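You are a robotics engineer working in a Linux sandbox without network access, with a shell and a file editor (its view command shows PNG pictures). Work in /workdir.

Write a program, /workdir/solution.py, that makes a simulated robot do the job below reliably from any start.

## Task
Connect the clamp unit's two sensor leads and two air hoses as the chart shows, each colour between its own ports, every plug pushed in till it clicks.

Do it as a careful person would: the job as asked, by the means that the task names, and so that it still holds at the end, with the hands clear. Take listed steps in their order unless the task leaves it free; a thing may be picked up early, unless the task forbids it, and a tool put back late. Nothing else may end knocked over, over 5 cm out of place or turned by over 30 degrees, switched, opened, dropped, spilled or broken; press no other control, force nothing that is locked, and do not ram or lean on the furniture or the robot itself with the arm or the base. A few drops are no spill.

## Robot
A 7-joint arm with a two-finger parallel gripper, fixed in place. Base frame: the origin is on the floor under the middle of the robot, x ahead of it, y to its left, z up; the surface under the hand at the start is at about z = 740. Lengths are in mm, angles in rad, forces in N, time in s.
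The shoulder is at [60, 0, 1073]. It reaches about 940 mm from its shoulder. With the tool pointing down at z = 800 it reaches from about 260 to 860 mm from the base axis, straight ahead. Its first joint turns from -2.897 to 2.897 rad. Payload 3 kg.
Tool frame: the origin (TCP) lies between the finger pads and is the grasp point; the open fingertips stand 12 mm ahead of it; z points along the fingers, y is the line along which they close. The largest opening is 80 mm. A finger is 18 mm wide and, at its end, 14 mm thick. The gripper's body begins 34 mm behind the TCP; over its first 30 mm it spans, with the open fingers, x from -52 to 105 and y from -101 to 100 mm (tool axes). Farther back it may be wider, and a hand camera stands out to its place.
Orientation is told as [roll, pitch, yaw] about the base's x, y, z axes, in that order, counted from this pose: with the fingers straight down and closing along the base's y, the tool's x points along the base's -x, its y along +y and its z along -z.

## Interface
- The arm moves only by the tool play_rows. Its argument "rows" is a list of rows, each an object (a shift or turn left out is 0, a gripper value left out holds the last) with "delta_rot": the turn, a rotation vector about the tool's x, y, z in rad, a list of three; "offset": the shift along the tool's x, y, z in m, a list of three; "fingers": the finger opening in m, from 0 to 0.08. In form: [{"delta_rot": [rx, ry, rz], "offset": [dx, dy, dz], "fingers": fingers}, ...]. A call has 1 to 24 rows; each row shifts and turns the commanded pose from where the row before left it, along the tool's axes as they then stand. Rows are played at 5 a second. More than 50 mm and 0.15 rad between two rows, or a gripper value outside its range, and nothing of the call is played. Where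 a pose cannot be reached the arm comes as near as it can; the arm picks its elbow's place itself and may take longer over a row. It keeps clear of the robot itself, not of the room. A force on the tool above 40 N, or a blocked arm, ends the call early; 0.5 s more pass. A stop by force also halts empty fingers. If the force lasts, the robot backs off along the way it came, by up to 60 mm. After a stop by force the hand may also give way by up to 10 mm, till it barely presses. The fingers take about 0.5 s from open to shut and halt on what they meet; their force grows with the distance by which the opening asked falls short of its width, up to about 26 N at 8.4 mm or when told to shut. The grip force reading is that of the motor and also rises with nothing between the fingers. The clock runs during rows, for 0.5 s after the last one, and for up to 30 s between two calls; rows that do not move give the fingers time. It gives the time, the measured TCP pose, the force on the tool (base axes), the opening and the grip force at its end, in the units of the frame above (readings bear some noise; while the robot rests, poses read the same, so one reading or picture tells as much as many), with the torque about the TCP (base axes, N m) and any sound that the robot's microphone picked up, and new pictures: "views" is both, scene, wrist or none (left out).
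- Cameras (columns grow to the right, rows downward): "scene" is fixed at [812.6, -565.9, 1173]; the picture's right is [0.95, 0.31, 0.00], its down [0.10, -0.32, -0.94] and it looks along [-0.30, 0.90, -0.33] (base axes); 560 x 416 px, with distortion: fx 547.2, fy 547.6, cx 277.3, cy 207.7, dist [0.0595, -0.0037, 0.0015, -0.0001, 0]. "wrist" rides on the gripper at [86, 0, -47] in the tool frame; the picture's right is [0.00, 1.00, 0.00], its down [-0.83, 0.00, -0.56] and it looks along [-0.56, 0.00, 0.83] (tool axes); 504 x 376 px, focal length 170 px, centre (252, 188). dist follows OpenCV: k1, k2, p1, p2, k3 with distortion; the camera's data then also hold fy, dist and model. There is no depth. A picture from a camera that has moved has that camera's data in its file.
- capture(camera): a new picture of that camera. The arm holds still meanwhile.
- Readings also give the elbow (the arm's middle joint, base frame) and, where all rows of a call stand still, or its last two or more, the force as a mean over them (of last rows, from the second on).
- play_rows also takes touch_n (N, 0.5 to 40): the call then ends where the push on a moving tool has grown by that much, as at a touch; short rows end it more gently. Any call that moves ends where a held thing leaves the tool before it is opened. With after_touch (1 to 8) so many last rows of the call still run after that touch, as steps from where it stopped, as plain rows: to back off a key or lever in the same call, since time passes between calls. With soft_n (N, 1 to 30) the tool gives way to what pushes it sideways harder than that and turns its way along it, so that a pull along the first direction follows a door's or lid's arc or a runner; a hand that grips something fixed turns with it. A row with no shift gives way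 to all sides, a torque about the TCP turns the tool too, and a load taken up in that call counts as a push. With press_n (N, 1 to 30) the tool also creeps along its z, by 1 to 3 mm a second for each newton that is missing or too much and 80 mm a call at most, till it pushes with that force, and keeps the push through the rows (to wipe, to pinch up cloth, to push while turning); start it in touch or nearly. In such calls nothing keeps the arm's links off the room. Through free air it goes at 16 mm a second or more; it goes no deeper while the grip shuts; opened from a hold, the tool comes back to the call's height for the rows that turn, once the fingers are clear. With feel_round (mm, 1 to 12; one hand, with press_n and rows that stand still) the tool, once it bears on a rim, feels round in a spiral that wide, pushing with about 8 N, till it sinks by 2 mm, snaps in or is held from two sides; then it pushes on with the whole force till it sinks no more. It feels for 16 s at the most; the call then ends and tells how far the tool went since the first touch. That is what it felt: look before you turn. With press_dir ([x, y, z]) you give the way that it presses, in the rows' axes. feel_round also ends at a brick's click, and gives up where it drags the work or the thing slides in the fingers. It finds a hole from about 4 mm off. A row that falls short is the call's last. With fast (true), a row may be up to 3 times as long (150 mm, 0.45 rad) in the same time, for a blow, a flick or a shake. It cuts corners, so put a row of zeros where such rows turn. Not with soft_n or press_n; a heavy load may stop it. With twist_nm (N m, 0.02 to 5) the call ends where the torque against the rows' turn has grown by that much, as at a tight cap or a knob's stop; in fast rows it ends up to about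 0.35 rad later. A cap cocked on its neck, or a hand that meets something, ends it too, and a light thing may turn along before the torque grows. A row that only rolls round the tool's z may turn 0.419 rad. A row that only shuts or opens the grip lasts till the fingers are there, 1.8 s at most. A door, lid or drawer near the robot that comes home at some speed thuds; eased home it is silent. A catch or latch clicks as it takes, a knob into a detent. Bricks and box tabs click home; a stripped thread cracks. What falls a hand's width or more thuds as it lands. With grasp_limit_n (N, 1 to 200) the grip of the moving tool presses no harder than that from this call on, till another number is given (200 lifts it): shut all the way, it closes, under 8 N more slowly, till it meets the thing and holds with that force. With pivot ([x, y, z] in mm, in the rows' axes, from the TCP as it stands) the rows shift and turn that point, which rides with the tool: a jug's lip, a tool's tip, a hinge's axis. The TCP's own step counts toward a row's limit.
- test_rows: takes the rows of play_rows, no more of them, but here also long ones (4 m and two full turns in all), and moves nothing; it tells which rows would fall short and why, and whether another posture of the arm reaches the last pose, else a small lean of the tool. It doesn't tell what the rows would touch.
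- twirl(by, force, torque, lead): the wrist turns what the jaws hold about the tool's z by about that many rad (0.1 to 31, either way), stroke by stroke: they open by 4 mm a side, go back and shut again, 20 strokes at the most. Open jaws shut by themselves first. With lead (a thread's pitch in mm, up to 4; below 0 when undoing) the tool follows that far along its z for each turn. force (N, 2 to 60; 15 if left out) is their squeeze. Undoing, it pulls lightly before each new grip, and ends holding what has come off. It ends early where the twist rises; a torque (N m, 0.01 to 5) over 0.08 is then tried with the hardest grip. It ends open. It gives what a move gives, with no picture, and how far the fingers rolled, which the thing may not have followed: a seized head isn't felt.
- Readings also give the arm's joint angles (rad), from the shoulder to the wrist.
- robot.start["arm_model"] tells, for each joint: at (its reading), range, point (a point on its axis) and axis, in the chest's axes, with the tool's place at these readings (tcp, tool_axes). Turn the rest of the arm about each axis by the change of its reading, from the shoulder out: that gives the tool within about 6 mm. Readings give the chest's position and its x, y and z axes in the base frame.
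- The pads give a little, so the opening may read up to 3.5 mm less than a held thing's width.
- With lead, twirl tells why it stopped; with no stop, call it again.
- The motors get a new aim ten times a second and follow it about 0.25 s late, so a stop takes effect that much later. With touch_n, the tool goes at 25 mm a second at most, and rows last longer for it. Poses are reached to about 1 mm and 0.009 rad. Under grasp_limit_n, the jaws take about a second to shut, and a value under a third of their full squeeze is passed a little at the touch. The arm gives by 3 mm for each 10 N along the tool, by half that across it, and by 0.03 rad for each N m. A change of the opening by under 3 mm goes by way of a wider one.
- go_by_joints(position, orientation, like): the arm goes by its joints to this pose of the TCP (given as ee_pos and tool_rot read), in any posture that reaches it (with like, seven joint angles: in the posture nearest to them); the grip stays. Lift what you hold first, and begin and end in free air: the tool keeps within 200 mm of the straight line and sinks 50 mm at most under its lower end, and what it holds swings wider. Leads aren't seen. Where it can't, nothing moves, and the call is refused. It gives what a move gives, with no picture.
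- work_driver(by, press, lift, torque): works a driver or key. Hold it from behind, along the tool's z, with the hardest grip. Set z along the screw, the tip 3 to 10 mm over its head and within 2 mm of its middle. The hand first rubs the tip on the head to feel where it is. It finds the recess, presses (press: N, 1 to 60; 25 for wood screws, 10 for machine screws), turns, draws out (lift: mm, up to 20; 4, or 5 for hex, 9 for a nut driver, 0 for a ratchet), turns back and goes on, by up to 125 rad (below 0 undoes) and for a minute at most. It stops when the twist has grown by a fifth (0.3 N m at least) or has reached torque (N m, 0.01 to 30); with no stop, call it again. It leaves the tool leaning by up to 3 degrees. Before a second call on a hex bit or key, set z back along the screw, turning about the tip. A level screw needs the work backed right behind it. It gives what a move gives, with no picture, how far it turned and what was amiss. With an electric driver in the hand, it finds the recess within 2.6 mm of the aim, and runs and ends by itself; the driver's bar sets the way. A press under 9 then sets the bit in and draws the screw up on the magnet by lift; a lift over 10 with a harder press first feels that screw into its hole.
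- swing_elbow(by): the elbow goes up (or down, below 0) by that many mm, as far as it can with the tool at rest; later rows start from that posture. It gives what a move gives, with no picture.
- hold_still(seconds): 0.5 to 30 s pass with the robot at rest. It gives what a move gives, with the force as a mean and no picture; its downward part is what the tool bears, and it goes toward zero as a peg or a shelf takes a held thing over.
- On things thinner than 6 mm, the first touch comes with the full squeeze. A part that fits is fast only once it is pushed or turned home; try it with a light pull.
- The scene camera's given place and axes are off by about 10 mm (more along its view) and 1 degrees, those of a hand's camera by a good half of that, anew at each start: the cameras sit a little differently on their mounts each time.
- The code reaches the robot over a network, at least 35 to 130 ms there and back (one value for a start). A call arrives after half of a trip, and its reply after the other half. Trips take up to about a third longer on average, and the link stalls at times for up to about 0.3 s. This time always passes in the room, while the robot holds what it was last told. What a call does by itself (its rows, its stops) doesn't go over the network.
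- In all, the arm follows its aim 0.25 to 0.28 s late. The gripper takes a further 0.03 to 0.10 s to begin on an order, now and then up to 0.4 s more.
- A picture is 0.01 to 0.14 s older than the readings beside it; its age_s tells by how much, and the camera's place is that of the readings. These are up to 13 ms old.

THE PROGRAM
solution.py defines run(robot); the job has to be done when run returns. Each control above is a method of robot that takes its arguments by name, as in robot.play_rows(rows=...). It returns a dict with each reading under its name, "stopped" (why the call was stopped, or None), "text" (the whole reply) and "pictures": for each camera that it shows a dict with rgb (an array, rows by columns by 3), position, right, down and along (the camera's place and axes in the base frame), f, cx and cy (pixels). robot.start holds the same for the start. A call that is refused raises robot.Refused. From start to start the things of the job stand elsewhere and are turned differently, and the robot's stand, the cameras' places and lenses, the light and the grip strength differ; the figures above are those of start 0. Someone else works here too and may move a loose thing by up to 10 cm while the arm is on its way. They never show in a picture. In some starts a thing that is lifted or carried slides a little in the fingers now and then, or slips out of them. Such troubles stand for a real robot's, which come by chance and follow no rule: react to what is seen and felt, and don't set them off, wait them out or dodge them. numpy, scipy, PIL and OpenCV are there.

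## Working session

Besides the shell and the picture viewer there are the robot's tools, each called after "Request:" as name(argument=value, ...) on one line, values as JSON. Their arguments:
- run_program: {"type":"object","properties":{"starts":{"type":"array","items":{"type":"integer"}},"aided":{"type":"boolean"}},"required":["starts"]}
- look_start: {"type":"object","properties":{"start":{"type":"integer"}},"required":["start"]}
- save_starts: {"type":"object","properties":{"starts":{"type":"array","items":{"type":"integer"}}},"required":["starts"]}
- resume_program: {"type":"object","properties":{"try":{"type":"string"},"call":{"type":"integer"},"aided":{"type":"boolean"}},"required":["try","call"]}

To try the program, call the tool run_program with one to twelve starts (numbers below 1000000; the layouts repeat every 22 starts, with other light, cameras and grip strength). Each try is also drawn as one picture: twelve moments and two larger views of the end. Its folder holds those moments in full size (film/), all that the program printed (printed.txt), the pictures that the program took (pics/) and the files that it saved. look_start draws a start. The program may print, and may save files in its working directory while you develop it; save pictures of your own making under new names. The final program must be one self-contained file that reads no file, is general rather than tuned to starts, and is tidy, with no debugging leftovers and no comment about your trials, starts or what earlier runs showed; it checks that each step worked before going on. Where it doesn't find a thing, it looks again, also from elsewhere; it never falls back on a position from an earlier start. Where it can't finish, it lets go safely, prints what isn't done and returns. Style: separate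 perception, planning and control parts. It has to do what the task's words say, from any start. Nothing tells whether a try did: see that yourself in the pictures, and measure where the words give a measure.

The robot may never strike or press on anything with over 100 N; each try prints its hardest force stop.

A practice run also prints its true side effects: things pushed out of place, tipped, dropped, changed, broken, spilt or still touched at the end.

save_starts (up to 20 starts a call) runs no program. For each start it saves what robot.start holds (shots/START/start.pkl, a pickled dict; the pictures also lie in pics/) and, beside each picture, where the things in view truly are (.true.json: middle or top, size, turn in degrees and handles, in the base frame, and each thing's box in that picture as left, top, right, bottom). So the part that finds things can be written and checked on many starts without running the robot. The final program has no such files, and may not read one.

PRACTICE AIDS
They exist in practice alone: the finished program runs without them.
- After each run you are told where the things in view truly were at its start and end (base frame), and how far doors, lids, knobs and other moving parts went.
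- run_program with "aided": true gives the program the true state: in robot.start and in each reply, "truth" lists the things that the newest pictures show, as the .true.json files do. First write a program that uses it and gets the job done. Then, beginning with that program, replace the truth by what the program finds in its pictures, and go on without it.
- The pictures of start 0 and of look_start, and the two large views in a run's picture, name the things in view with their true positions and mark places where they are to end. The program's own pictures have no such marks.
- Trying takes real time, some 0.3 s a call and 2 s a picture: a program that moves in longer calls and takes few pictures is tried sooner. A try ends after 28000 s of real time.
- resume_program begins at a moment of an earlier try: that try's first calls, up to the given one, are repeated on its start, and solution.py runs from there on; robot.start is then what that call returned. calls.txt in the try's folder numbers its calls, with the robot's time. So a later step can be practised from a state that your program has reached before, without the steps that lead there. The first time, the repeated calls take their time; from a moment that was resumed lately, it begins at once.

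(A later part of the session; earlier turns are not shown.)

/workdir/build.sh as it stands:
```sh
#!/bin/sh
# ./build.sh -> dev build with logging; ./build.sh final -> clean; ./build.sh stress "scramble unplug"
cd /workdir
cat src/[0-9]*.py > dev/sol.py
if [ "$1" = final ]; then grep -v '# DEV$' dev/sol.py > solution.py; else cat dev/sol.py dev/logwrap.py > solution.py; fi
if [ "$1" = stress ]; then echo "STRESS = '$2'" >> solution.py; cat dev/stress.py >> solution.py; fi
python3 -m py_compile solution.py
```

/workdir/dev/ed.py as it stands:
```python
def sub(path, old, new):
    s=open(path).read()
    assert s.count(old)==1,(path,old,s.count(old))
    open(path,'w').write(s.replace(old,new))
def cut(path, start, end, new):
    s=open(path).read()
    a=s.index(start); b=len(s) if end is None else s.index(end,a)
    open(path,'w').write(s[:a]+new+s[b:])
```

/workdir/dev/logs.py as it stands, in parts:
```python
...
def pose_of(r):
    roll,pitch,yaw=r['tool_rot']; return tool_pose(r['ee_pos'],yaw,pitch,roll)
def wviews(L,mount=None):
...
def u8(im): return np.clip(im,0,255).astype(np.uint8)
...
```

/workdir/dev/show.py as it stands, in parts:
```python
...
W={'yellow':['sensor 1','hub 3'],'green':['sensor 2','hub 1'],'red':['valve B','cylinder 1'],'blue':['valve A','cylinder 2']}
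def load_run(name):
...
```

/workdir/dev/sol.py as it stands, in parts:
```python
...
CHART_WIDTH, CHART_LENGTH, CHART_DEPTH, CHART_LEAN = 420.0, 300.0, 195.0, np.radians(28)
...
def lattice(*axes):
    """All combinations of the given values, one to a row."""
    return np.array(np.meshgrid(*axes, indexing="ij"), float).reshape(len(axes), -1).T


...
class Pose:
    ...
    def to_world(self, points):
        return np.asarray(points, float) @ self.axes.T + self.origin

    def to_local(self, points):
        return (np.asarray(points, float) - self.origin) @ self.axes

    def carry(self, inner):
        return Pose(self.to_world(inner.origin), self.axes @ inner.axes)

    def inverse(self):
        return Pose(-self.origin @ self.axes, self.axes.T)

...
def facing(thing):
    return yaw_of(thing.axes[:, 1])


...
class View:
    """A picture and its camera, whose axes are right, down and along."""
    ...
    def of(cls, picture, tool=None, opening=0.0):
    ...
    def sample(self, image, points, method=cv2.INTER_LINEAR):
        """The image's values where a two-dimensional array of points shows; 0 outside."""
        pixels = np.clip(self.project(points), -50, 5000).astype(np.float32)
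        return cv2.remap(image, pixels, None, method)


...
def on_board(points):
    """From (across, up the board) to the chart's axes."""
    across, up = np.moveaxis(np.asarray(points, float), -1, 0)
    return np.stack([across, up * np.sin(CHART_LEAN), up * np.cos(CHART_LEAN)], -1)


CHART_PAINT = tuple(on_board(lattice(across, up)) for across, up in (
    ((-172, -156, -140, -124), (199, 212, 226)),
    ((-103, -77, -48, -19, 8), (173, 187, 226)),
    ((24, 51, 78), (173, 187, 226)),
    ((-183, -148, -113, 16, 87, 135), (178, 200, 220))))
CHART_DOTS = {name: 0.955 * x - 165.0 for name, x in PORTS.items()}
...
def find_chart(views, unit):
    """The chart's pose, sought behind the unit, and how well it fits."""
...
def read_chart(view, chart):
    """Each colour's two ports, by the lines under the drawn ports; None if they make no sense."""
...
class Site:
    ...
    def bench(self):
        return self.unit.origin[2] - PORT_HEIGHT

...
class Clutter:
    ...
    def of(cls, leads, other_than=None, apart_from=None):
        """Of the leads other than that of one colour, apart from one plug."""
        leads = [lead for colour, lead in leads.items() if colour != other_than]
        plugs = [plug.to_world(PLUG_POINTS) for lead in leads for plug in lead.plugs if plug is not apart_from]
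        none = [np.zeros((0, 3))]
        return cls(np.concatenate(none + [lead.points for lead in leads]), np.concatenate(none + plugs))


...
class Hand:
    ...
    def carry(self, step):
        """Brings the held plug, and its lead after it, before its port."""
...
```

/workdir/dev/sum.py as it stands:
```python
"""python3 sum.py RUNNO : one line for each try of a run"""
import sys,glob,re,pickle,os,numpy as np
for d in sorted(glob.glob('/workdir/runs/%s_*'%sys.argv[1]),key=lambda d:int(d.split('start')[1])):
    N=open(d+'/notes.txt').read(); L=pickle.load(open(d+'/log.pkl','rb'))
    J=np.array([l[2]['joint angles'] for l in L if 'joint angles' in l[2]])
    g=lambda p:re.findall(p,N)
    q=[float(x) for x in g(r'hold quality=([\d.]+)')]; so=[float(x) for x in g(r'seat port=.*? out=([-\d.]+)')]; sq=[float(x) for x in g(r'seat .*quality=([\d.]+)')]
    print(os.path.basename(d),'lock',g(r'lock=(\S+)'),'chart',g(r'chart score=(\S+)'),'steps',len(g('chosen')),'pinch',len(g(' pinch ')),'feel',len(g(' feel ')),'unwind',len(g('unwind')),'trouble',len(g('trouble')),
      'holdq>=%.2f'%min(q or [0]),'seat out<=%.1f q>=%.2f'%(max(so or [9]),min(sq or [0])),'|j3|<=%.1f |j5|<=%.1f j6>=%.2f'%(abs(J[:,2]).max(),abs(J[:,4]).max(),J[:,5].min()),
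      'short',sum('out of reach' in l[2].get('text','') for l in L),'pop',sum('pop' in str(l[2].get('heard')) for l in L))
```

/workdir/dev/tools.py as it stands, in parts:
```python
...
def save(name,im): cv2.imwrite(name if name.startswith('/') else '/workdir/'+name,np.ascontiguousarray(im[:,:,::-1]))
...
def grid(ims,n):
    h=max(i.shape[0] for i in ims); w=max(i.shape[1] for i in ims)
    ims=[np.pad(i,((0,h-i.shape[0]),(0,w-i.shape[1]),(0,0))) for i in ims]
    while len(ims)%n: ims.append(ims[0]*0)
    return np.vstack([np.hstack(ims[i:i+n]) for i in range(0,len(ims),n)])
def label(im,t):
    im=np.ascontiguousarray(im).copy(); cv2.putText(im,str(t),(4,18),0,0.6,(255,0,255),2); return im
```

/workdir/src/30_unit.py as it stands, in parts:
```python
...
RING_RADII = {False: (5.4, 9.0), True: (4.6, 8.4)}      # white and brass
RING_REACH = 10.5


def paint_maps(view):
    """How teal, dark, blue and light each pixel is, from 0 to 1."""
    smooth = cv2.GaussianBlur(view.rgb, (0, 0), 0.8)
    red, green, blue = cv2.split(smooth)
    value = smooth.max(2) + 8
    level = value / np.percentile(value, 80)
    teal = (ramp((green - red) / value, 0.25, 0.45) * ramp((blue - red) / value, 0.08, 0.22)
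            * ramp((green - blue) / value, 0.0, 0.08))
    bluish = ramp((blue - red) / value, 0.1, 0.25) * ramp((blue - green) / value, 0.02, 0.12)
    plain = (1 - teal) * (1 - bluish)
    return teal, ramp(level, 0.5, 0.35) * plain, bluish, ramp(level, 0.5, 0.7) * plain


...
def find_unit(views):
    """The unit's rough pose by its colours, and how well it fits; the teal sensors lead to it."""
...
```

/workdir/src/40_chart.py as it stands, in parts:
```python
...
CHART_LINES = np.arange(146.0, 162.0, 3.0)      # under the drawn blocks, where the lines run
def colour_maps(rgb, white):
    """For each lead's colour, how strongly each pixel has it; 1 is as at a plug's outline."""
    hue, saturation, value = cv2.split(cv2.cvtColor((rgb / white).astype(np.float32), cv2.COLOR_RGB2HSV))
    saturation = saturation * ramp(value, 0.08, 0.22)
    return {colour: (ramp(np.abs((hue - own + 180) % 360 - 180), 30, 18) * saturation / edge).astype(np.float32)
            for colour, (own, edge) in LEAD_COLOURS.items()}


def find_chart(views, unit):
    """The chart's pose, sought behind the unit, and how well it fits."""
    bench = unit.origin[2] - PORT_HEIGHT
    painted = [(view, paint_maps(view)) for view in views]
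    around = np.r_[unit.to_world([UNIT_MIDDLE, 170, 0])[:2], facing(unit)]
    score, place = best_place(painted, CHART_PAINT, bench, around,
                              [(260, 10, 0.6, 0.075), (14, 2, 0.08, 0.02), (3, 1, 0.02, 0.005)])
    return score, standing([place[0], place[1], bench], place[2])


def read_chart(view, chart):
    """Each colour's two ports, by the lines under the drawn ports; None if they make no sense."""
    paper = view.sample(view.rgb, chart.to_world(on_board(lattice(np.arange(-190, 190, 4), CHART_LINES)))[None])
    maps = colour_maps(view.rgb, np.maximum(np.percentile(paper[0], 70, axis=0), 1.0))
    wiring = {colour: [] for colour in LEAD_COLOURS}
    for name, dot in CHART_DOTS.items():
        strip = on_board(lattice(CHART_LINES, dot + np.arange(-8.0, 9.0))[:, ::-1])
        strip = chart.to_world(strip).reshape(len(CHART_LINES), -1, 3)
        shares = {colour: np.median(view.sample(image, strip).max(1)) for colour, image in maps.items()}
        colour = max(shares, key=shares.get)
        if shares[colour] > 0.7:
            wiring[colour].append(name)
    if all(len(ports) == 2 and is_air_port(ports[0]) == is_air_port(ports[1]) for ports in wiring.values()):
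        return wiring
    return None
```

```bash
cd /workdir/dev && python3 - <<'E'
from ed import sub
p='/workdir/src/30_unit.py'
sub(p,'''RING_REACH = 10.5

''','''RING_REACH = 10.5
BENCH_TINT = np.array([1.03, 1.0, 0.91], np.float32)    # red, green and blue


def balanced(rgb):
    """A picture without its camera's colour cast, judged by its light parts, which are mostly bench."""
    lightness = rgb.min(2)
    light = np.median(rgb[lightness >= np.percentile(lightness, 60)], axis=0) + 1
    return rgb * (BENCH_TINT * light[1] / light)

''')
sub(p,"cv2.GaussianBlur(view.rgb, (0, 0), 0.8)\n    red","cv2.GaussianBlur(balanced(view.rgb), (0, 0), 0.8)\n    red")
E
cd .. && ./build.sh && cd dev && python3 cast.py 023_start55 023_start61 021_start52 && cat > castall.py <<'E'
from show import *
import glob,os,sys
from dataclasses import replace
for d in sorted(glob.glob('/workdir/runs/0'+sys.argv[1]+'_*')):
    n=os.path.basename(d)
    try: L,K,m,site=load_run(n)
    except Exception as e: print(n,e); continue
    V=wviews(L,m); sc=View.of(L[0][2]['pictures']['scene'])
    gm=View.of(L[0][2]['pictures']['wrist'],pose_of(L[0][2]),80); gm=gm.tool.inverse().carry(gm.camera); G=wviews(L,gm)
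    ch=[v for v in V if 'survey_chart' in L[v.call][3]][0]
    f=lambda r:'%.2f %3.0f'%(r[0],np.linalg.norm(r[1].origin-site.unit.origin) if r[1] else -1)
    s,c=find_chart([ch],site.unit); w=read_chart(ch,c)
    print(n,f(find_unit([sc,G[0]])),'|',f(find_unit([sc,G[1]])),'|',f(find_unit([G[1]])),'chart %.2f %.0f'%(s,np.linalg.norm(c.origin-site.chart.origin)), w is not None and {k:sorted(x) for k,x in w.items()}=={k:sorted(x) for k,x in W.items()},flush=True)
E
(python3 castall.py '2[0-3]' > /tmp/a.txt &  python3 castall.py '1[4589]' > /tmp/b.txt; wait); cat /tmp/a.txt /tmp/b.txt
```

```text
023_start55 (1, 1, 1) unit 0.74 6 | 1.00 7 chart 1.00 4 True
023_start55 (0.96, 1, 1.04) unit 0.74 5 | 1.00 7 chart 1.00 4 True
023_start55 (0.92, 1, 1.08) unit 0.74 5 | 1.00 7 chart 1.00 4 True
023_start55 (1.05, 1, 0.95) unit 0.74 6 | 1.00 7 chart 1.00 4 True
023_start55 (1.1, 1, 0.9) unit 0.74 6 | 1.00 7 chart 1.00 4 True
023_start55 (1, 1.06, 1) unit 0.75 6 | 1.00 7 chart 1.00 4 True
023_start55 (1, 0.94, 1) unit 0.73 5 | 1.00 7 chart 1.00 4 True
023_start61 (1, 1, 1) unit 0.94 6 | 1.00 9 chart 0.93 9 False
023_start61 (0.96, 1, 1.04) unit 0.94 6 | 1.00 9 chart 0.93 9 False
023_start61 (0.92, 1, 1.08) unit 0.94 6 | 1.00 9 chart 0.93 9 False
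023_start61 (1.05, 1, 0.95) unit 0.94 6 | 1.00 9 chart 0.93 9 False
023_start61 (1.1, 1, 0.9) unit 0.94 6 | 1.00 9 chart 0.93 9 False
023_start61 (1, 1.06, 1) unit 0.94 6 | 1.00 9 chart 0.93 9 False
023_start61 (1, 0.94, 1) unit 0.93 6 | 1.00 9 chart 0.93 9 False
021_start52 (1, 1, 1) unit 0.63 11 | 1.00 12 chart 0.93 1 True
021_start52 (0.96, 1, 1.04) unit 0.63 11 | 1.00 12 chart 0.93 1 True
021_start52 (0.92, 1, 1.08) unit 0.63 11 | 1.00 12 chart 0.93 1 True
021_start52 (1.05, 1, 0.95) unit 0.63 11 | 1.00 12 chart 0.93 1 True
021_start52 (1.1, 1, 0.9) unit 0.63 11 | 1.00 12 chart 0.93 1 True
021_start52 (1, 1.06, 1) unit 0.63 11 | 1.00 12 chart 0.93 1 True
021_start52 (1, 0.94, 1) unit 0.63 11 | 1.00 12 chart 0.93 1 True
020_start0 0.67  18 | 0.74  16 | 1.00  14 chart 1.00 2 True
020_start12 0.57  33 | 0.56  35 | 1.00   2 chart 0.99 0 True
020_start15 0.44  33 | 0.79  14 | 1.00   8 chart 1.00 0 True
020_start16 0.49  27 | 0.56   8 | 1.00   9 chart 1.00 0 True
020_start17 0.86   3 | 0.83   2 | 1.00   8 chart 1.00 4 True
020_start3 0.35 384 | 0.60  11 | 1.00   8 chart 0.95 0 True
020_start8 0.84   5 | 0.84   6 | 1.00   6 chart 0.82 4 True
020_start9 0.62  19 | 0.57  11 | 1.00  13 chart 0.99 5 True
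021_start44 0.69  15 | 0.70  14 | 1.00  14 chart 0.99 0 True
021_start45 0.63  25 | 0.65  23 | 1.00   2 chart 1.00 1 True
021_start46 0.66  11 | 0.99  11 | 1.00   8 chart 0.92 3 True
021_start47 0.90  14 | 1.00  12 | 1.00  12 chart 1.00 1 True
021_start48 0.57  10 | 0.57   8 | 1.00   9 chart 1.00 3 True
021_start49 0.65  13 | 0.95   5 | 1.00   2 chart 0.99 2 True
021_start50 0.50  15 | 0.50  10 | 1.00  10 chart 1.00 0 True
021_start51 0.75  20 | 0.65  24 | 1.00   3 chart 1.00 2 True
021_start52 0.66   7 | 0.63  11 | 1.00  12 chart 0.93 1 True
021_start53 0.53  19 | 0.73  11 | 1.00   9 chart 0.98 0 True
022_start12 0.57  33 | 0.55  35 | 1.00   3 chart 1.00 0 True
022_start45 0.63  25 | 0.64  22 | 1.00   4 chart 1.00 0 True
022_start7 0.98   6 | 0.95   7 | 1.00   5 chart 0.99 2 True
022_start9 0.62  19 | 0.56  13 | 1.00  12 chart 1.00 1 True
023_start54 0.87   3 | 0.89   3 | 1.00   3 chart 1.00 0 True
023_start55 0.65   7 | 0.74   6 | 1.00   7 chart 1.00 4 True
023_start56 0.56  12 | 0.88   2 | 1.00   3 chart 1.00 3 True
023_start57 0.51  23 | 0.63   7 | 1.00  11 chart 1.00 0 True
023_start58 0.81   7 | 0.82   7 | 1.00  11 chart 1.00 2 True
023_start59 0.64  12 | 0.69   9 | 1.00  10 chart 1.00 1 True
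023_start60 0.49  13 | 0.50   6 | 1.00   6 chart 1.00 1 True
023_start61 0.54   8 | 0.94   6 | 1.00   9 chart 0.93 9 False
023_start62 0.95  12 | 0.95  15 | 1.00   5 chart 1.00 1 True
023_start63 0.84   6 | 0.88   6 | 1.00   7 chart 1.00 3 True
023_start67 0.75  23 | 0.84  21 | 1.00   5 chart 1.00 2 True
014_start10 0.92   4 | 0.92   2 | 1.00   3 chart 0.97 0 True
014_start15 [Errno 2] No such file or directory: '/workdir/runs/014_start15/log.pkl'
014_start16 0.49  27 | 0.55  10 | 1.00  10 chart 1.00 2 True
014_start17 0.86   3 | 0.83   5 | 1.00  10 chart 1.00 4 True
014_start18 0.53  16 | 0.87   6 | 1.00   4 chart 0.98 2 True
014_start2 0.68  16 | 0.93   8 | 1.00   8 chart 0.99 2 True
014_start3 0.35 384 | 0.58   8 | 1.00   7 chart 0.95 0 True
014_start8 0.84   5 | 0.83   5 | 1.00   7 chart 0.78 4 True
014_start9 0.62  19 | 0.57  10 | 1.00  12 chart 0.97 1 True
015_start15 0.44  33 | 0.79  13 | 1.00   7 chart 1.00 0 True
015_start23 0.83   8 | 0.77   8 | 1.00   5 chart 1.00 3 True
015_start24 0.69   7 | 0.66   1 | 1.00   6 chart 1.00 0 True
015_start31 0.64  29 | 0.68  28 | 1.00   5 chart 1.00 1 True
015_start37 0.71   9 | 0.71   5 | 1.00   5 chart 1.00 0 True
015_start39 0.79  10 | 0.99  17 | 1.00  14 chart 1.00 1 True
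015_start8 0.84   5 | 0.84   5 | 1.00   6 chart 0.81 5 True
015_start9 0.62  19 | 0.56  11 | 1.00  12 chart 1.00 0 True
018_start1 0.97  10 | 0.97   9 | 1.00   4 chart 0.98 1 True
018_start10 0.92   5 | 0.92   3 | 1.00   3 chart 0.97 6 True
018_start15 0.44  33 | 0.79  13 | 1.00   7 chart 1.00 0 True
018_start16 0.49  27 | 0.55   9 | 1.00  10 chart 1.00 1 True
018_start17 0.86   3 | 0.82   7 | 1.00  10 chart 1.00 1 True
018_start18 0.53  16 | 0.91   9 | 1.00   5 chart 0.99 1 True
018_start2 0.68  16 | 0.93   9 | 1.00   9 chart 1.00 2 True
018_start3 0.35 385 | 0.58   7 | 1.00   7 chart 0.99 0 True
019_start1 0.97  10 | 0.99   9 | 1.00   4 chart 0.98 0 True
019_start11 0.57  17 | 0.63  16 | 1.00  10 chart 0.94 0 True
019_start14 0.37  41 | 0.79   2 | 1.00   6 chart 1.00 0 True
019_start18 0.53  16 | 0.88   7 | 1.00   4 chart 0.98 0 True
019_start19 0.64  24 | 0.71  22 | 0.90  16 chart 1.00 0 True
019_start2 0.68  16 | 0.92   8 | 1.00   9 chart 0.99 2 True
019_start5 0.62   9 | 0.70  12 | 1.00  10 chart 1.00 2 True
019_start6 0.52  13 | 0.58  14 | 1.00  17 chart 0.99 0 True
```

```bash
cd /workdir/dev && cat > chartview.py <<'E'
from show import *
import sys
ims=[]
for n in sys.argv[1:]:
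    L,K,m,site=load_run(n); V=wviews(L,m)
    ch=[v for v in V if 'survey_chart' in L[v.call][3]][0]
    s,c=find_chart([ch],site.unit)
    print(n,s,site.chart.to_local(c.origin).round(1),facing(c)-facing(site.chart),read_chart(ch,c))
    a,u=np.meshgrid(np.arange(-215,215,.5),np.arange(300,0,-.5))
    im=u8(ch.sample(ch.rgb,c.to_world(on_board(np.stack([a,u],-1))))).copy()
    for pts,col in zip(CHART_PAINT,((255,0,255),(255,255,0),(255,0,0),(0,255,0))):
        for p in pts: cv2.circle(im,(int((p[0]+215)*2),int((300-p[2]/np.cos(CHART_LEAN))*2)),3,col,-1)
    for d in CHART_DOTS.values(): cv2.rectangle(im,(int((d-8+215)*2),int((300-161)*2)),(int((d+8+215)*2),int((300-146)*2)),(255,0,255),1)
    ims.append(label(im,n))
save('v/a.png',grid(ims,2))
E
python3 chartview.py 023_start61 020_start8 023_start55 021_start46
```

```text
023_start61 0.9317290782928467 [7.5 4.2 0. ] 0.06369824016563141 None
020_start8 0.8190915584564209 [3.7 1.2 0. ] 0.03083333333333338 {'green': ['sensor 2', 'hub 1'], 'yellow': ['sensor 1', 'hub 3'], 'red': ['valve B', 'cylinder 1'], 'blue': ['valve A', 'cylinder 2']}
023_start55 0.9991773962974548 [2.5 2.7 0. ] 0.015343915343915215 {'green': ['sensor 2', 'hub 1'], 'yellow': ['sensor 1', 'hub 3'], 'red': ['valve B', 'cylinder 1'], 'blue': ['valve A', 'cylinder 2']}
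021_start46 0.9176576137542725 [-2.8 -0.1  0. ] -0.026458333333333472 {'green': ['sensor 2', 'hub 1'], 'yellow': ['sensor 1', 'hub 3'], 'red': ['valve B', 'cylinder 1'], 'blue': ['valve A', 'cylinder 2']}
```

View /workdir/v/a.png

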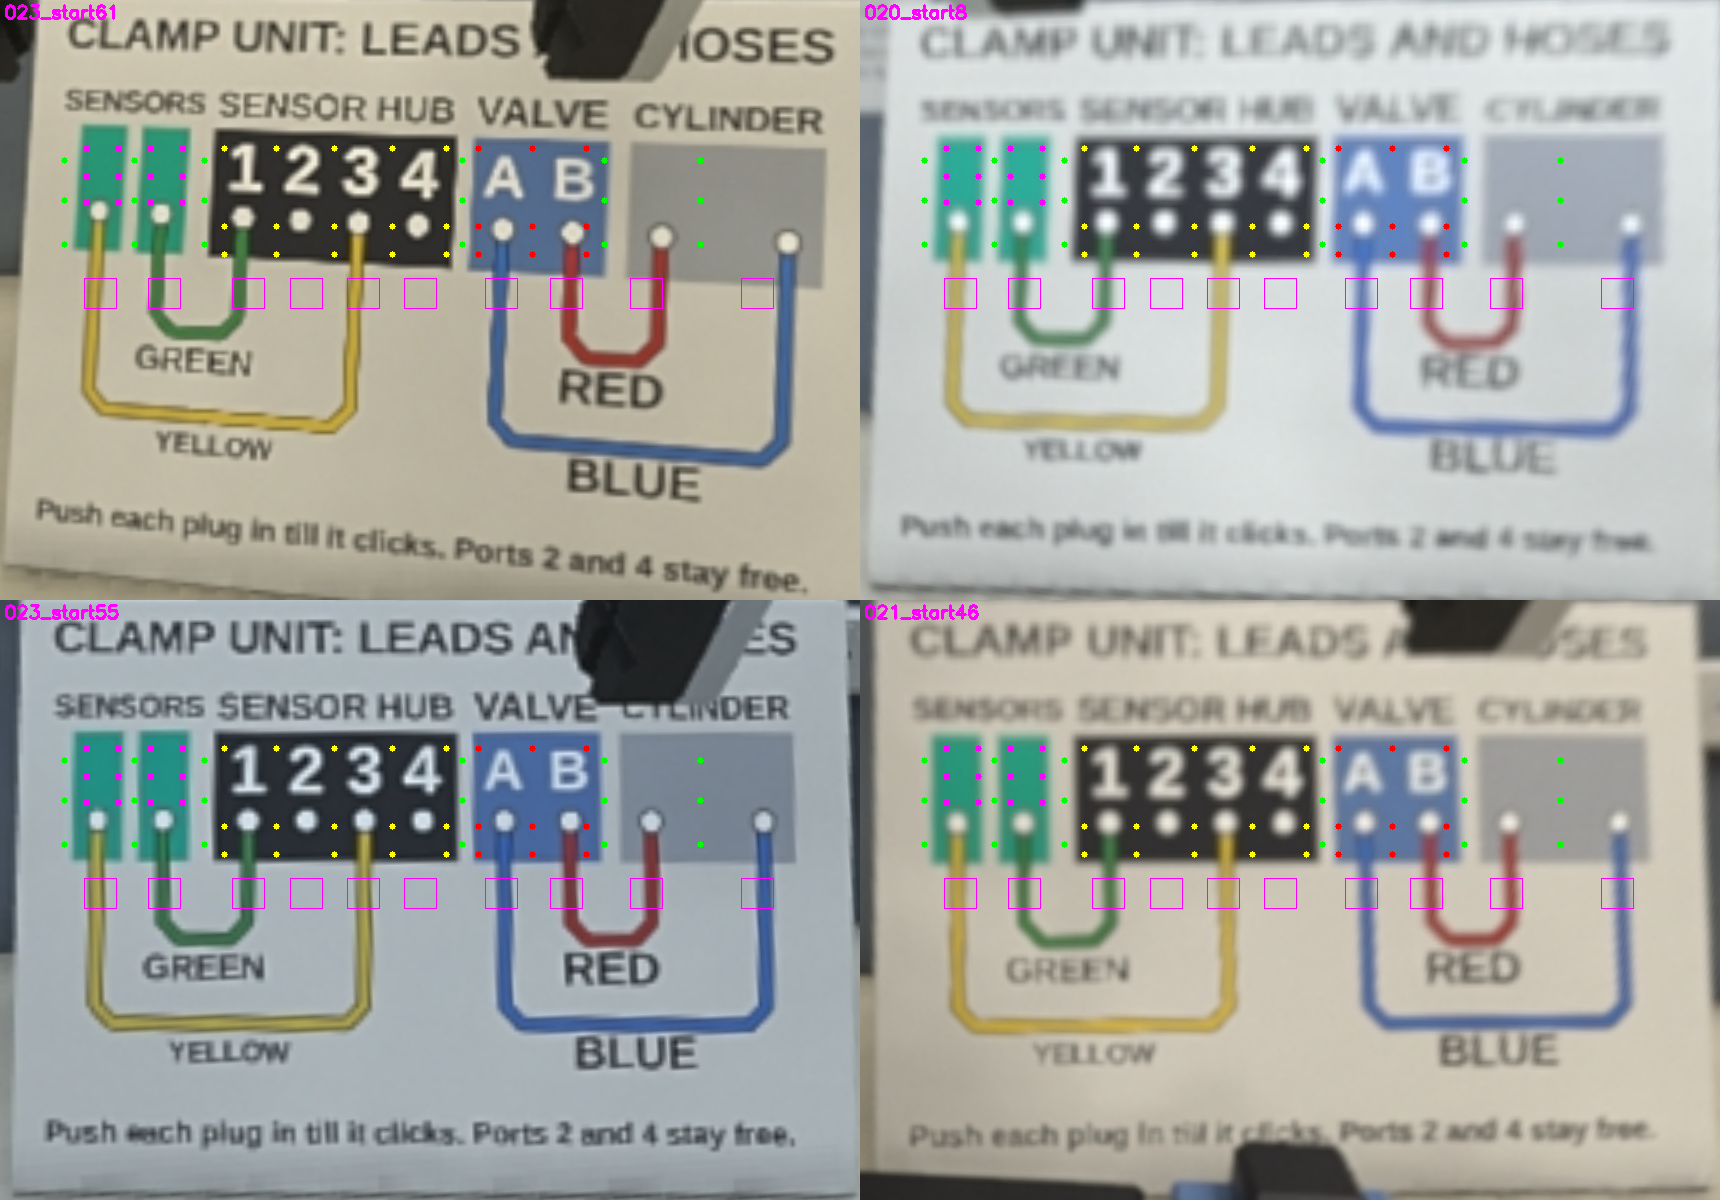

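```bash
cd /workdir/dev && python3 - <<'E'
from ed import sub
p='/workdir/src/40_chart.py'
sub(p,"[(260, 10, 0.6, 0.075), (14, 2, 0.08, 0.02), (3, 1, 0.02, 0.005)])","[(260, 10, 0.6, 0.075), (30, 2, 0.24, 0.02), (5, 1, 0.04, 0.005)])")
sub(p,"dot + np.arange(-8.0, 9.0)","dot + np.arange(-11.0, 12.0)")
E
cd .. && ./build.sh && cd dev && cat > chartall.py <<'E'
from show import *
import glob,os,sys,time
for d in sorted(glob.glob('/workdir/runs/0'+sys.argv[1]+'_*')):
    n=os.path.basename(d)
    try: L,K,m,site=load_run(n)
    except Exception as e: continue
    V=wviews(L,m)
    ch=[v for v in V if 'survey_chart' in L[v.call][3]][0]
    t=time.time(); s,c=find_chart([ch],site.unit); w=read_chart(ch,c); t=time.time()-t
    maps=colour_maps(ch.rgb,np.maximum(np.percentile(ch.sample(ch.rgb,c.to_world(on_board(lattice(np.arange(-190,190,4),CHART_LINES)))[None])[0],70,axis=0),1))
    offs=[];sh=[]
    for col,ports in W.items():
        for p in ports:
            xs=np.arange(-20,21.); st=c.to_world(on_board(lattice(CHART_LINES,CHART_DOTS[p]+xs)[:,::-1])).reshape(len(CHART_LINES),-1,3)
            pr=ch.sample(maps[col],st).mean(0); offs.append((pr**2*xs).sum()/(pr**2).sum()); sh.append(pr.max())
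    print(n,'chart %.2f'%s,'worst off %.1f least share %.2f'%(np.abs(offs).max(),min(sh)), w is not None and {k:sorted(x) for k,x in w.items()}=={k:sorted(x) for k,x in W.items()},'%.1fs'%t,flush=True)
E
(python3 chartall.py '2[0-3]' > /tmp/a.txt &  python3 chartall.py '1[4589]' > /tmp/b.txt; wait); cat /tmp/a.txt /tmp/b.txt | sort -k6 -n -r | head -12; cat /tmp/a.txt /tmp/b.txt | sort -k9 -n | head -5;  cat /tmp/a.txt /tmp/b.txt | sort -k3 -n | head -5; cat /tmp/a.txt /tmp/b.txt | grep -c True;  cat /tmp/a.txt /tmp/b.txt | wc -l
```

```text
019_start1 chart 0.98 worst off 7.7 least share 0.76 True 0.9s
014_start8 chart 0.79 worst off 7.2 least share 0.81 True 0.7s
023_start56 chart 1.00 worst off 6.5 least share 1.19 True 1.0s
020_start8 chart 0.82 worst off 6.5 least share 0.81 True 0.7s
018_start18 chart 0.99 worst off 6.2 least share 1.09 True 0.9s
023_start57 chart 1.00 worst off 6.1 least share 1.23 True 1.0s
021_start52 chart 0.93 worst off 6.1 least share 0.88 True 0.8s
015_start8 chart 0.82 worst off 6.0 least share 0.81 True 0.7s
014_start9 chart 1.00 worst off 6.0 least share 0.77 True 0.7s
022_start45 chart 1.00 worst off 5.7 least share 1.06 True 0.9s
019_start19 chart 1.00 worst off 5.7 least share 0.94 True 0.9s
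019_start18 chart 0.98 worst off 5.7 least share 1.07 True 0.9s
021_start53 chart 0.98 worst off 3.3 least share 0.73 True 1.0s
015_start9 chart 1.00 worst off 2.4 least share 0.75 True 0.8s
019_start1 chart 0.98 worst off 7.7 least share 0.76 True 0.9s
014_start9 chart 1.00 worst off 6.0 least share 0.77 True 0.7s
020_start9 chart 0.99 worst off 3.1 least share 0.77 True 0.7s
014_start8 chart 0.79 worst off 7.2 least share 0.81 True 0.7s
015_start8 chart 0.82 worst off 6.0 least share 0.81 True 0.7s
020_start8 chart 0.82 worst off 6.5 least share 0.81 True 0.7s
021_start46 chart 0.92 worst off 2.5 least share 0.99 True 0.9s
021_start52 chart 0.93 worst off 6.1 least share 0.88 True 0.8s
65
65
```

```bash
cd /workdir/dev && cat > chartfree.py <<'E'
from show import *
import glob,os,sys,time
own=[];other=[]
for d in sorted(glob.glob('/workdir/runs/0'+sys.argv[1]+'_*')):
    n=os.path.basename(d)
    try: L,K,m,site=load_run(n)
    except Exception as e: continue
    V=wviews(L,m)
    ch=[v for v in V if 'survey_chart' in L[v.call][3]][0]
    s,c=find_chart([ch],site.unit)
    maps=colour_maps(ch.rgb,np.maximum(np.percentile(ch.sample(ch.rgb,c.to_world(on_board(lattice(np.arange(-190,190,4),CHART_LINES)))[None])[0],70,axis=0),1))
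    for name,dot in CHART_DOTS.items():
        st=c.to_world(on_board(lattice(CHART_LINES,dot+np.arange(-11.,12))[:,::-1])).reshape(len(CHART_LINES),-1,3)
        for col,im in maps.items():
            (own if name in W[col] else other).append((round(float(np.median(ch.sample(im,st).max(1))),2),n,name,col))
print(sorted(own)[:4]); print(sorted(other)[-4:])
E
(python3 chartfree.py '2[0-3]' > /tmp/a.txt &  python3 chartfree.py '1[4589]' > /tmp/b.txt; wait); cat /tmp/a.txt /tmp/b.txt
```

```text
[(0.76, '021_start53', 'sensor 2', 'green'), (0.77, '021_start53', 'sensor 1', 'yellow'), (0.8, '020_start9', 'sensor 2', 'green'), (0.83, '020_start8', 'cylinder 1', 'red')]
[(0.06, '023_start60', 'hub 1', 'blue'), (0.08, '023_start60', 'valve B', 'blue'), (0.11, '023_start60', 'cylinder 1', 'blue'), (0.11, '023_start60', 'sensor 2', 'blue')]
[(0.78, '015_start9', 'sensor 2', 'green'), (0.79, '019_start1', 'sensor 2', 'green'), (0.8, '014_start9', 'sensor 2', 'green'), (0.8, '018_start1', 'sensor 2', 'green')]
[(0.03, '015_start15', 'hub 3', 'green'), (0.03, '018_start2', 'sensor 2', 'blue'), (0.08, '015_start31', 'cylinder 1', 'blue'), (0.1, '015_start31', 'valve B', 'blue')]
```

```bash
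cd /workdir/dev && python3 - <<'E'
from ed import sub
sub('/workdir/src/40_chart.py',"if shares[colour] > 0.7:","if shares[colour] > 0.4:")
E
cd .. && ./build.sh; grep -h calibration runs/0{14,15,17,18,19,20,21,22,23}_*/notes.txt | awk '{print $3,$4,$5}' | sort | head -8;  grep -h calibration runs/0{14,15,17,18,19,20,21,22,23}_*/notes.txt | awk '{print $4,$5,$3}' | sort | tail -5; grep -h calibration runs/0{14,15,17,18,19,20,21,22,23}_*/notes.txt | awk '{print $5}' | sort | uniq -c; grep -h 'hold ' runs/0{19,21,23}_*/notes.txt | awk '{print $3}' | sort | uniq -c | head -12; python3 dev/sum.py 023; cat src/50_leads.py
```

```text
lock=0.51 misfit=0.13 count=8
lock=0.51 misfit=0.19 count=8
lock=0.61 misfit=0.15 count=8
lock=0.61 misfit=0.17 count=8
lock=0.63 misfit=0.12 count=7
lock=0.64 misfit=0.15 count=7
lock=0.65 misfit=0.18 count=8
lock=0.66 misfit=0.14 count=8
misfit=0.18 count=8 lock=0.81
misfit=0.19 count=8 lock=0.51
misfit=0.19 count=8 lock=0.81
misfit=0.22 count=8 lock=0.79
misfit=0.27 count=8 lock=0.68
     10 count=7
     62 count=8
      1 quality=0.81
      1 quality=0.83
      8 quality=0.84
      5 quality=0.85
      6 quality=0.86
      8 quality=0.87
      9 quality=0.88
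     14 quality=0.89
     16 quality=0.90
     50 quality=0.91
     73 quality=0.92
     50 quality=0.93
023_start54 lock ['0.81'] chart ['1.00'] steps 9 pinch 1 feel 0 unwind 0 trouble 0 holdq>=0.86 seat out<=0.5 q>=0.76 |j3|<=0.6 |j5|<=0.6 j6>=0.17 short 0 pop 0
023_start55 lock ['0.79'] chart ['0.50'] steps 9 pinch 1 feel 1 unwind 0 trouble 0 holdq>=0.85 seat out<=0.0 q>=0.78 |j3|<=1.1 |j5|<=0.9 j6>=0.11 short 0 pop 0
023_start56 lock ['0.76'] chart ['1.00'] steps 10 pinch 2 feel 0 unwind 0 trouble 0 holdq>=0.89 seat out<=1.0 q>=0.75 |j3|<=0.9 |j5|<=0.8 j6>=0.19 short 0 pop 0
023_start57 lock ['0.75'] chart ['1.00'] steps 13 pinch 4 feel 2 unwind 0 trouble 1 holdq>=0.84 seat out<=0.5 q>=0.75 |j3|<=0.7 |j5|<=0.7 j6>=0.14 short 0 pop 0
023_start58 lock ['0.77'] chart ['0.99'] steps 16 pinch 8 feel 0 unwind 0 trouble 2 holdq>=0.84 seat out<=0.5 q>=0.76 |j3|<=0.7 |j5|<=0.8 j6>=0.16 short 0 pop 0
023_start59 lock ['0.77'] chart ['1.00'] steps 10 pinch 2 feel 0 unwind 0 trouble 0 holdq>=0.87 seat out<=0.0 q>=0.77 |j3|<=1.0 |j5|<=1.0 j6>=0.20 short 0 pop 0
023_start60 lock ['0.79'] chart ['1.00'] steps 9 pinch 1 feel 0 unwind 0 trouble 0 holdq>=0.85 seat out<=-0.5 q>=0.80 |j3|<=0.8 |j5|<=0.8 j6>=0.25 short 0 pop 0
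023_start61 lock ['0.78'] chart ['1.00'] steps 9 pinch 1 feel 0 unwind 0 trouble 0 holdq>=0.86 seat out<=0.0 q>=0.81 |j3|<=1.1 |j5|<=0.8 j6>=0.11 short 0 pop 0
023_start62 lock ['0.79'] chart ['1.00'] steps 10 pinch 2 feel 2 unwind 0 trouble 0 holdq>=0.84 seat out<=0.0 q>=0.82 |j3|<=0.8 |j5|<=0.8 j6>=0.26 short 0 pop 0
023_start63 lock ['0.81'] chart ['1.00'] steps 11 pinch 2 feel 0 unwind 0 trouble 1 holdq>=0.86 seat out<=0.0 q>=0.78 |j3|<=0.7 |j5|<=0.7 j6>=0.16 short 0 pop 0
023_start67 lock ['0.81'] chart ['1.00'] steps 9 pinch 1 feel 0 unwind 0 trouble 0 holdq>=0.90 seat out<=0.5 q>=0.77 |j3|<=1.2 |j5|<=1.0 j6>=0.12 short 0 pop 0
# ------------------------------------------------------------------------- leads and plugs

def prism(start, end, section, end_section=None):
    end_section = section if end_section is None else end_section
    return np.r_[np.c_[np.full(len(section), start), section], np.c_[np.full(len(end_section), end), end_section]]


CIRCLE = np.array([[np.cos(a), np.sin(a)] for a in np.linspace(0, 2 * np.pi, 10, endpoint=False)])
SLEEVE = prism(SLEEVE_END, NUT_START, PLUG_SECTION)
NUT = prism(NUT_START, NUT_FRONT, PLUG_SECTION)
BOOT = prism(BOOT_END, SLEEVE_END, 3.0 * CIRCLE, 4.2 * CIRCLE)
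TAIL = prism(BOOT_END - 14, BOOT_END, CABLE_RADIUS * CIRCLE)
WHOLE_PLUG = np.r_[SLEEVE, NUT, BOOT]


def depth_inside(view, corners, pixels):
    """How many pixels inside the outline of a convex body each pixel lies."""
    flat = view.project(corners)
    hull = flat[cv2.convexHull(flat.astype(np.float32), returnPoints=False)[:, 0]]
    sides = np.roll(hull, -1, 0) - hull
    inward = sides[:, ::-1] * [-1, 1] / np.maximum(np.linalg.norm(sides, axis=1, keepdims=True), 1e-9)
    return (pixels @ inward.T - (inward * hull).sum(1)).min(1)


def coloured_share(view, plug, pixels):
    """How much of each pixel a plug at this pose would fill with its colour."""
    def cover(part):
        return ramp(depth_inside(view, plug.to_world(part), pixels), -0.9, 0.9)

    share = np.maximum(np.maximum(cover(SLEEVE), cover(BOOT)), cover(TAIL))
    if plug.to_local(view.camera.origin)[0] > NUT_START:
        share = share * (1 - cover(NUT))
    return share


def pixels_around(view, corners, margin):
    """The pixels within so many mm of a convex body's outline."""
    margin = 1 + margin * view.focal[0] / max(view.camera.to_local(corners.mean(0))[2], 20.0)
    flat = view.project(corners)
    size = np.array(view.rgb.shape[1::-1])
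    low, high = np.clip([flat.min(0) - margin, flat.max(0) + margin + 1], 0, size).astype(int)
    pixels = lattice(np.arange(low[0], high[0]), np.arange(low[1], high[1]))
    return pixels[depth_inside(view, corners, pixels) > -margin]


def values_at(image, pixels):
    return image[pixels[:, 1].astype(int), pixels[:, 0].astype(int)]


def overlap(seen, model):
    return float(np.minimum(seen, model).sum() / max(np.maximum(seen, model).sum(), 1.0))


def solve(misfits, start):
    """The least cost of the misfits near a start, and the numbers, of the order of 1, that give it."""
    def shifted(x):
        return misfits(start + x)

    def slopes(x):
        here = shifted(x)
        return np.stack([(shifted(x + 0.01 * step) - here) / 0.01 for step in np.eye(len(x))], axis=1)

    fit = least_squares(shifted, np.zeros(len(start)), slopes, loss="soft_l1", max_nfev=25, ftol=1e-4)
    return fit.cost, start + fit.x


def fit_outline(view, pixels, seen, guess):
    """Shifts and turns a lying plug so that its outline fits the seen colour; also gives the overlap."""
    def pose(x):
        return guess.nudged([5 * x[0], 5 * x[1], 0, 0, 0, 0.4 * x[2]])

    def misfits(x):
        return np.r_[2 * (coloured_share(view, pose(x), pixels) - seen), x]

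    plug = pose(solve(misfits, np.zeros(3))[1])
    return plug, overlap(seen, coloured_share(view, plug, pixels))


@dataclass
class Lead:
    """A lead as it lies: its loose plugs, the cable behind each, and points all over its cable."""
    plugs: list
    cables: list
    covered: int                        # how much of it lies under other leads
    points: np.ndarray
    distance: float                     # of its farthest plug from the camera

    @property
    def merit(self):
        """How well the lead was seen."""
        traced = sum(min(len(cable), 30) for cable in self.cables)
        return 1000 * len(self.plugs) + 3 * traced - self.distance + 0.1 * len(self.points)


def thinned(points, spacing):
    return points[np.unique(np.round(points[:, :2] / spacing), axis=0, return_index=True)[1]]


def merged(sightings):
    """One lead from several sightings: the plugs of the best, and the cable of all."""
    points = thinned(np.concatenate([lead.points for lead in sightings]), 2.5)
    return replace(max(sightings, key=lambda lead: lead.merit), points=points)


class BenchSight:
    """What a view of the hand's camera shows of the leads that lie on the bench."""

    def __init__(self, view, unit, obstacles):
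        self.view, self.unit = view, unit
        self.bench = unit.origin[2] - PORT_HEIGHT
        self.obstacles = obstacles
        self.hand = [Solid.box(view.tool, *box) for box in hand_boxes(view.opening)[:5]]
        height, width = view.rgb.shape[:2]
        probes = lattice(np.arange(4, width, 8), np.arange(4, height, 8))
        front = self.open_bench(probes) & (np.abs(unit.to_local(self.on_bench(probes))[:, 1] + 90) < 120)
        white = np.median(values_at(view.rgb, probes[front] if front.sum() > 30 else probes), axis=0)
        self.strength = colour_maps(view.rgb, np.maximum(white, 1.0))
        self.maps, self.faint_maps = {}, {}
        for colour, image in self.strength.items():
            rows, columns = np.nonzero(image > 0.25)
            masked = np.zeros_like(image)
            masked[rows, columns] = image[rows, columns] * self.open_bench(np.c_[columns, rows])
            self.maps[colour], self.faint_maps[colour] = ramp(masked, 0.5, 1.5), ramp(masked, 0.25, 1.25)

    def on_bench(self, pixels, height=0.0):
        return self.view.on_plane(pixels, UP * (self.bench + height))

    def open_bench(self, pixels):
        """Which pixels show the bench round the unit, with nothing in the way."""
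        rays = self.view.rays(pixels)
        x, y, _ = self.unit.to_local(self.on_bench(pixels)).T
        clear = (rays[:, 2] < -0.1) & (np.abs(x - UNIT_MIDDLE) < 750) & (y > -480) & (y < 230)
        for solid in self.obstacles + self.hand:
            clear &= ~solid.blocks(self.view.camera.origin, rays, 1.5)
        return clear

    def patch(self, colour, corners, margin):
        pixels = pixels_around(self.view, corners, margin)
        pixels = pixels[self.open_bench(pixels)]
        return self.view, pixels, values_at(self.maps[colour], pixels)

    def share(self, colour, points):
        shares = self.view.sample(self.faint_maps[colour], np.reshape(points, (1, -1, 3)))
        return shares.reshape(np.shape(points)[:-1])

    def plugs(self, colour):
        """The loose plugs of a colour, the surest first."""
        solid = cv2.resize(self.maps[colour], None, fx=2, fy=2) > 0.5
        radius = cv2.distanceTransform(solid.astype(np.uint8), cv2.DIST_L2, 5) / 2
        rows, columns = np.nonzero((radius > 1.4) & (radius >= cv2.dilate(radius, np.ones((5, 5)))))
        seeds = self.on_bench(np.c_[columns, rows] / 2 - 0.25, PLUG_RADIUS)
        sizes = radius[rows, columns] * self.view.camera.to_local(seeds)[:, 2] / self.view.focal[0]
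        tried, found = [], []
        for i in np.argsort(-sizes):
            if sizes[i] < 4.3 or len(tried) >= 8:
                break
            if all(np.linalg.norm(seeds[i] - other) > 13 for other in tried):
                tried.append(seeds[i])
                quality, plug = self.plug_at(colour, seeds[i])
                if quality > 0.52:
                    found.append((quality, plug))
        plugs = []
        for _, plug in sorted(found, key=lambda item: -item[0]):
            if all(np.linalg.norm(plug.origin - other.origin) > 13 for other in plugs):
                plugs.append(plug)
        return plugs[:2]

    def plug_at(self, colour, seed):
        """How well the best plug with its sleeve at the seed and a cable behind it fits, and that plug."""
        view, pixels, seen = self.patch(colour, seed + 26 * np.c_[CIRCLE, np.zeros(len(CIRCLE))], 2)
        if len(pixels) < 30:
            return 0.0, None
        middle = (SLEEVE_END + NUT_START) / 2
        guesses = [lying(seed - middle * heading(yaw), yaw) for yaw in np.linspace(0, 2 * np.pi, 24, endpoint=False)]
        guesses.sort(key=lambda guess: -overlap(seen, coloured_share(view, guess, pixels)))
        distinct = []
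        for guess in guesses:
            if all(guess.axes[:, 0] @ other.axes[:, 0] < 0.6 for other in distinct):
                distinct.append(guess)
        best = (0.0, None)
        for guess in distinct[:3]:
            patch = self.patch(colour, guess.to_world(np.r_[WHOLE_PLUG, TAIL * [0.8, 1, 1]]), 4)
            if len(patch[1]) > 20:
                plug, quality = fit_outline(*patch, guess)
                quality += 0.02 * (len(self.cable(colour, plug, 40)[0]) - 8)
                if quality > best[0]:
                    best = (quality, plug)
        return best

    def cable(self, colour, plug, length=CABLE_LENGTH):
        """Follows a cable from its plug down to the bench: points 5 mm apart, and how many others cover."""
        step, turns = 5.0, np.linspace(-0.5, 0.5, 15)
        sag = max(0.6, (plug.origin[2] - self.bench - CABLE_RADIUS) * step / SAG_LENGTH)
        point = plug.to_world([BOOT_END, 0, 0])
        yaw = yaw_of(-plug.axes[:, 0])
        points, covered, lost = [], 0, 0
        while len(points) * step < length and lost < 5:
            point[2] = max(self.bench + CABLE_RADIUS, plug.origin[2] - sag * len(points))
            bends = yaw + turns[:, None] * [1.0, 1.4, 1.7]
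            arcs = point + step * np.cumsum(np.stack([np.cos(bends), np.sin(bends), 0 * bends], -1), axis=1)
            best = np.argmax(self.share(colour, arcs) @ [0.45, 0.35, 0.2] - 0.25 * np.abs(turns))
            offsets = np.arange(-3.0, 3.1, 0.5)
            across = arcs[best, 0] + offsets[:, None] * heading(bends[best, 0] + np.pi / 2)
            shares = self.share(colour, across)
            if shares.max() > 0.15:
                ahead, lost = shares @ across / shares.sum(), 0
            else:
                ahead, lost = arcs[best, 0], lost + 1
            mine = self.share(colour, ahead[None])[0]
            covered += any(self.share(other, ahead[None])[0] > max(mine, 0.3) for other in LEAD_COLOURS)
            yaw = yaw_of(ahead - point)
            point = ahead
            points.append(point.copy())
        return np.array(points[:len(points) - lost]).reshape(-1, 3), covered

    def cable_points(self, colour, plugs=(), seats=()):
        """Points of a colour's cable, apart from its loose plugs. It sags from the plugs that are seated."""
        pixels = np.argwhere(self.faint_maps[colour] > 0.4)[:, ::-1].astype(float)
        for plug in plugs:
            pixels = pixels[depth_inside(self.view, plug.to_world(WHOLE_PLUG), pixels) < -2.0]
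        heights = np.full(len(pixels), CABLE_RADIUS + 0.5)
        if len(seats) == 2:
            for _ in range(3):
                y = self.unit.to_local(self.on_bench(pixels, heights[:, None]))[:, 1]
                heights = CABLE_RADIUS + (PORT_HEIGHT - CABLE_RADIUS) * ramp(y, -185, -45)
        elif seats:
            leg = np.r_[[seats[0].to_world([BOOT_END, 0, 0])], self.cable(colour, seats[0], SAG_LENGTH)[0]]
            gaps = np.linalg.norm(pixels[:, None] - self.view.project(leg), axis=2)
            heights = np.where(gaps.min(1) < 6, leg[gaps.argmin(1), 2] - self.bench, heights)
        return thinned(self.not_behind_unit(self.on_bench(pixels, heights[:, None])), 2.5)

    def not_behind_unit(self, points):
        """The points that can't be the unit's own feeds."""
        x, y, _ = self.unit.to_local(points).T
        return points[(y < 0) | (np.abs(x - UNIT_MIDDLE) > 200)]

    def leads(self, seated):
        """What lies of each lead, given the poses of its plugs that are in ports."""
        leads = {}
        for colour, seats in seated.items():
            plugs = self.plugs(colour)[:2 - len(seats)] if len(seats) < 2 else []
            traces = [self.cable(colour, plug, CABLE_LENGTH - SAG_LENGTH * len(seats)) for plug in plugs]
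            distance = max([np.linalg.norm(plug.origin - self.view.camera.origin) for plug in plugs], default=0)
            leads[colour] = Lead(plugs, [cable for cable, _ in traces], sum(covered for _, covered in traces),
                                 self.cable_points(colour, plugs, seats), distance)
        return leads

    def cable_under(self, colour, tool):
        """The tool's pose, shifted and turned so that the cable under it runs between its fingers."""
        points = self.cable_points(colour)
        along, across, _ = at_height(tool_pose(tool.origin, tool_yaw(tool)), self.bench).to_local(points).T
        lines = lattice(np.arange(-12, 12.1, 0.5), np.arange(-0.8, 0.81, 0.04))
        near = np.abs(along) < 14
        gaps = np.abs(across[near] - lines[:, :1] - along[near] * np.tan(lines[:, 1:])) * np.cos(lines[:, 1:])
        votes = ramp(gaps, 4.5, 0.0).sum(1)
        offset, slant = lines[np.argmax(votes - 0.1 * np.abs(lines[:, 0]))]
        if votes.max() < 7:
            return None
        return tool_pose(tool.origin + offset * tool.axes[:, 1], tool_yaw(tool) - slant, tool_pitch(tool))

    def seat_fit(self, colour, seat):
        """How far out of its port the plug of a colour shows, and the overlap there."""
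        pixels = pixels_around(self.view, seat.to_world(WHOLE_PLUG), 2)
        seen = ramp(values_at(self.strength[colour], pixels), 0.5, 1.5)
        fits = [(overlap(seen, coloured_share(self.view, seat.nudged([-out, 0, 0, 0, 0, 0]), pixels)), out)
                for out in np.arange(-3, 14, 0.5)]
        return max(fits)[::-1]


def cable_in_space(sights, colour):
    """Points of a cable at their true heights: those at which at least three views show it."""
    heights, found = np.arange(CABLE_RADIUS, 130, 1.5), [np.zeros((0, 3))]
    maps = [cv2.GaussianBlur(ramp(sight.strength[colour], 0.25, 1.25), (0, 0), 0.8) for sight in sights]
    for sight in sights:
        pixels = np.argwhere(sight.faint_maps[colour] > 0.6)[:20000, ::-1]
        if len(pixels) and len(sights) > 2:
            points = np.stack([sight.on_bench(pixels, height) for height in heights], axis=1)
            shares = np.sort([other.view.sample(image, points) for other, image in zip(sights, maps)], axis=0)
            rows, best = np.arange(len(pixels)), np.argmax(shares.sum(0) - 0.003 * heights, axis=1)
            found.append(sight.not_behind_unit(points[rows, best][shares[-3, rows, best] > 0.45]))
    return thinned(np.concatenate(found), 2.5)


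# The faces of a held plug that the hand's camera sees, from far to near: nut, sleeve, bevel, end, boot.
PLUG_FACES = ([prism(start, end, PLUG_SECTION[k:k + 2])
               for start, end in ((NUT_START - 0.8, NUT_FRONT - 0.7), (SLEEVE_END + 1, NUT_START - 0.8))
               for k in range(3)]
              + [prism(SLEEVE_END + 1, SLEEVE_END + 1, PLUG_SECTION),
                 prism(SLEEVE_END, SLEEVE_END, PLUG_SECTION * 6 / 7), BOOT])


def fit_shading(view, guess, tips):
    """Moves a plug so that each of its faces, and each sector round it, is evenly shaded.

    The fit starts from each of the given tips in turn.
    """
    def pose(x):
        return guess.nudged([3 * x[0], 0.5 * x[1], 2 * x[2], 0, 0.15 * x[3], 0])

    def misfits(x):
        layers, plug = sectors, pose(x)
        for face in PLUG_FACES:
            cover = ramp(depth_inside(view, plug.to_world(face), pixels), -1, 1)[:, None]
            layers = np.c_[layers * (1 - cover), cover]
        layers = np.c_[layers, layers[:, -6:-3] * down[:, None] / 15]     # the fingers shade the sleeve
        shades = np.linalg.solve(layers.T @ layers + 0.01 * np.eye(layers.shape[1]), layers.T @ seen)
        return np.r_[8 * (layers @ shades - seen).ravel(), x]

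    pixels = pixels_around(view, guess.to_world(np.r_[SLEEVE, NUT]), 1.5)
    pixels = pixels[depth_inside(view, guess.to_world(TAIL * [1, 1.6, 1.6]), pixels) < 0]
    seen = values_at(view.rgb, pixels)
    seen = seen / max(np.percentile(seen.max(1), 80), 1.0)
    across, down = (pixels - view.project(guess.to_world([-5, 0, 0]))).T
    sectors = np.eye(10)[np.round(np.arctan2(across, down) * 10 / (2 * np.pi)).astype(int) % 10]
    fits = [solve(misfits, np.array([0, 0, 0, tip / 0.15])) for tip in tips]
    return pose(min(fits, key=lambda fit: fit[0])[1])


def held_plug(sight, colour, guess):
    """The pose of the plug between the fingers, which may have slid or tipped, and the overlap."""
    def overlap_round(plug, margin):
        pixels = pixels_around(sight.view, plug.to_world(WHOLE_PLUG), margin)
        seen = ramp(values_at(sight.strength[colour], pixels), 0.5, 1.5)
        return lambda pose: overlap(seen, coloured_share(sight.view, pose, pixels))

    match = overlap_round(guess, 8)
    slides = lattice(np.arange(-9, 13, 1.5), [0], (-6, -3, 0, 3), [0], np.linspace(-0.42, 0.42, 5), [0])
    merits = [match(guess.nudged(slide)) for slide in slides] - np.abs(slides) @ [0.002, 0, 0.006, 0, 0.05, 0]
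    plug = guess.nudged(slides[np.argmax(merits)])
    for tips in ((-0.14, 0, 0.14), (0,)):
        plug = fit_shading(sight.view, plug, tips)
    return plug, overlap_round(plug, 1)(plug)
```

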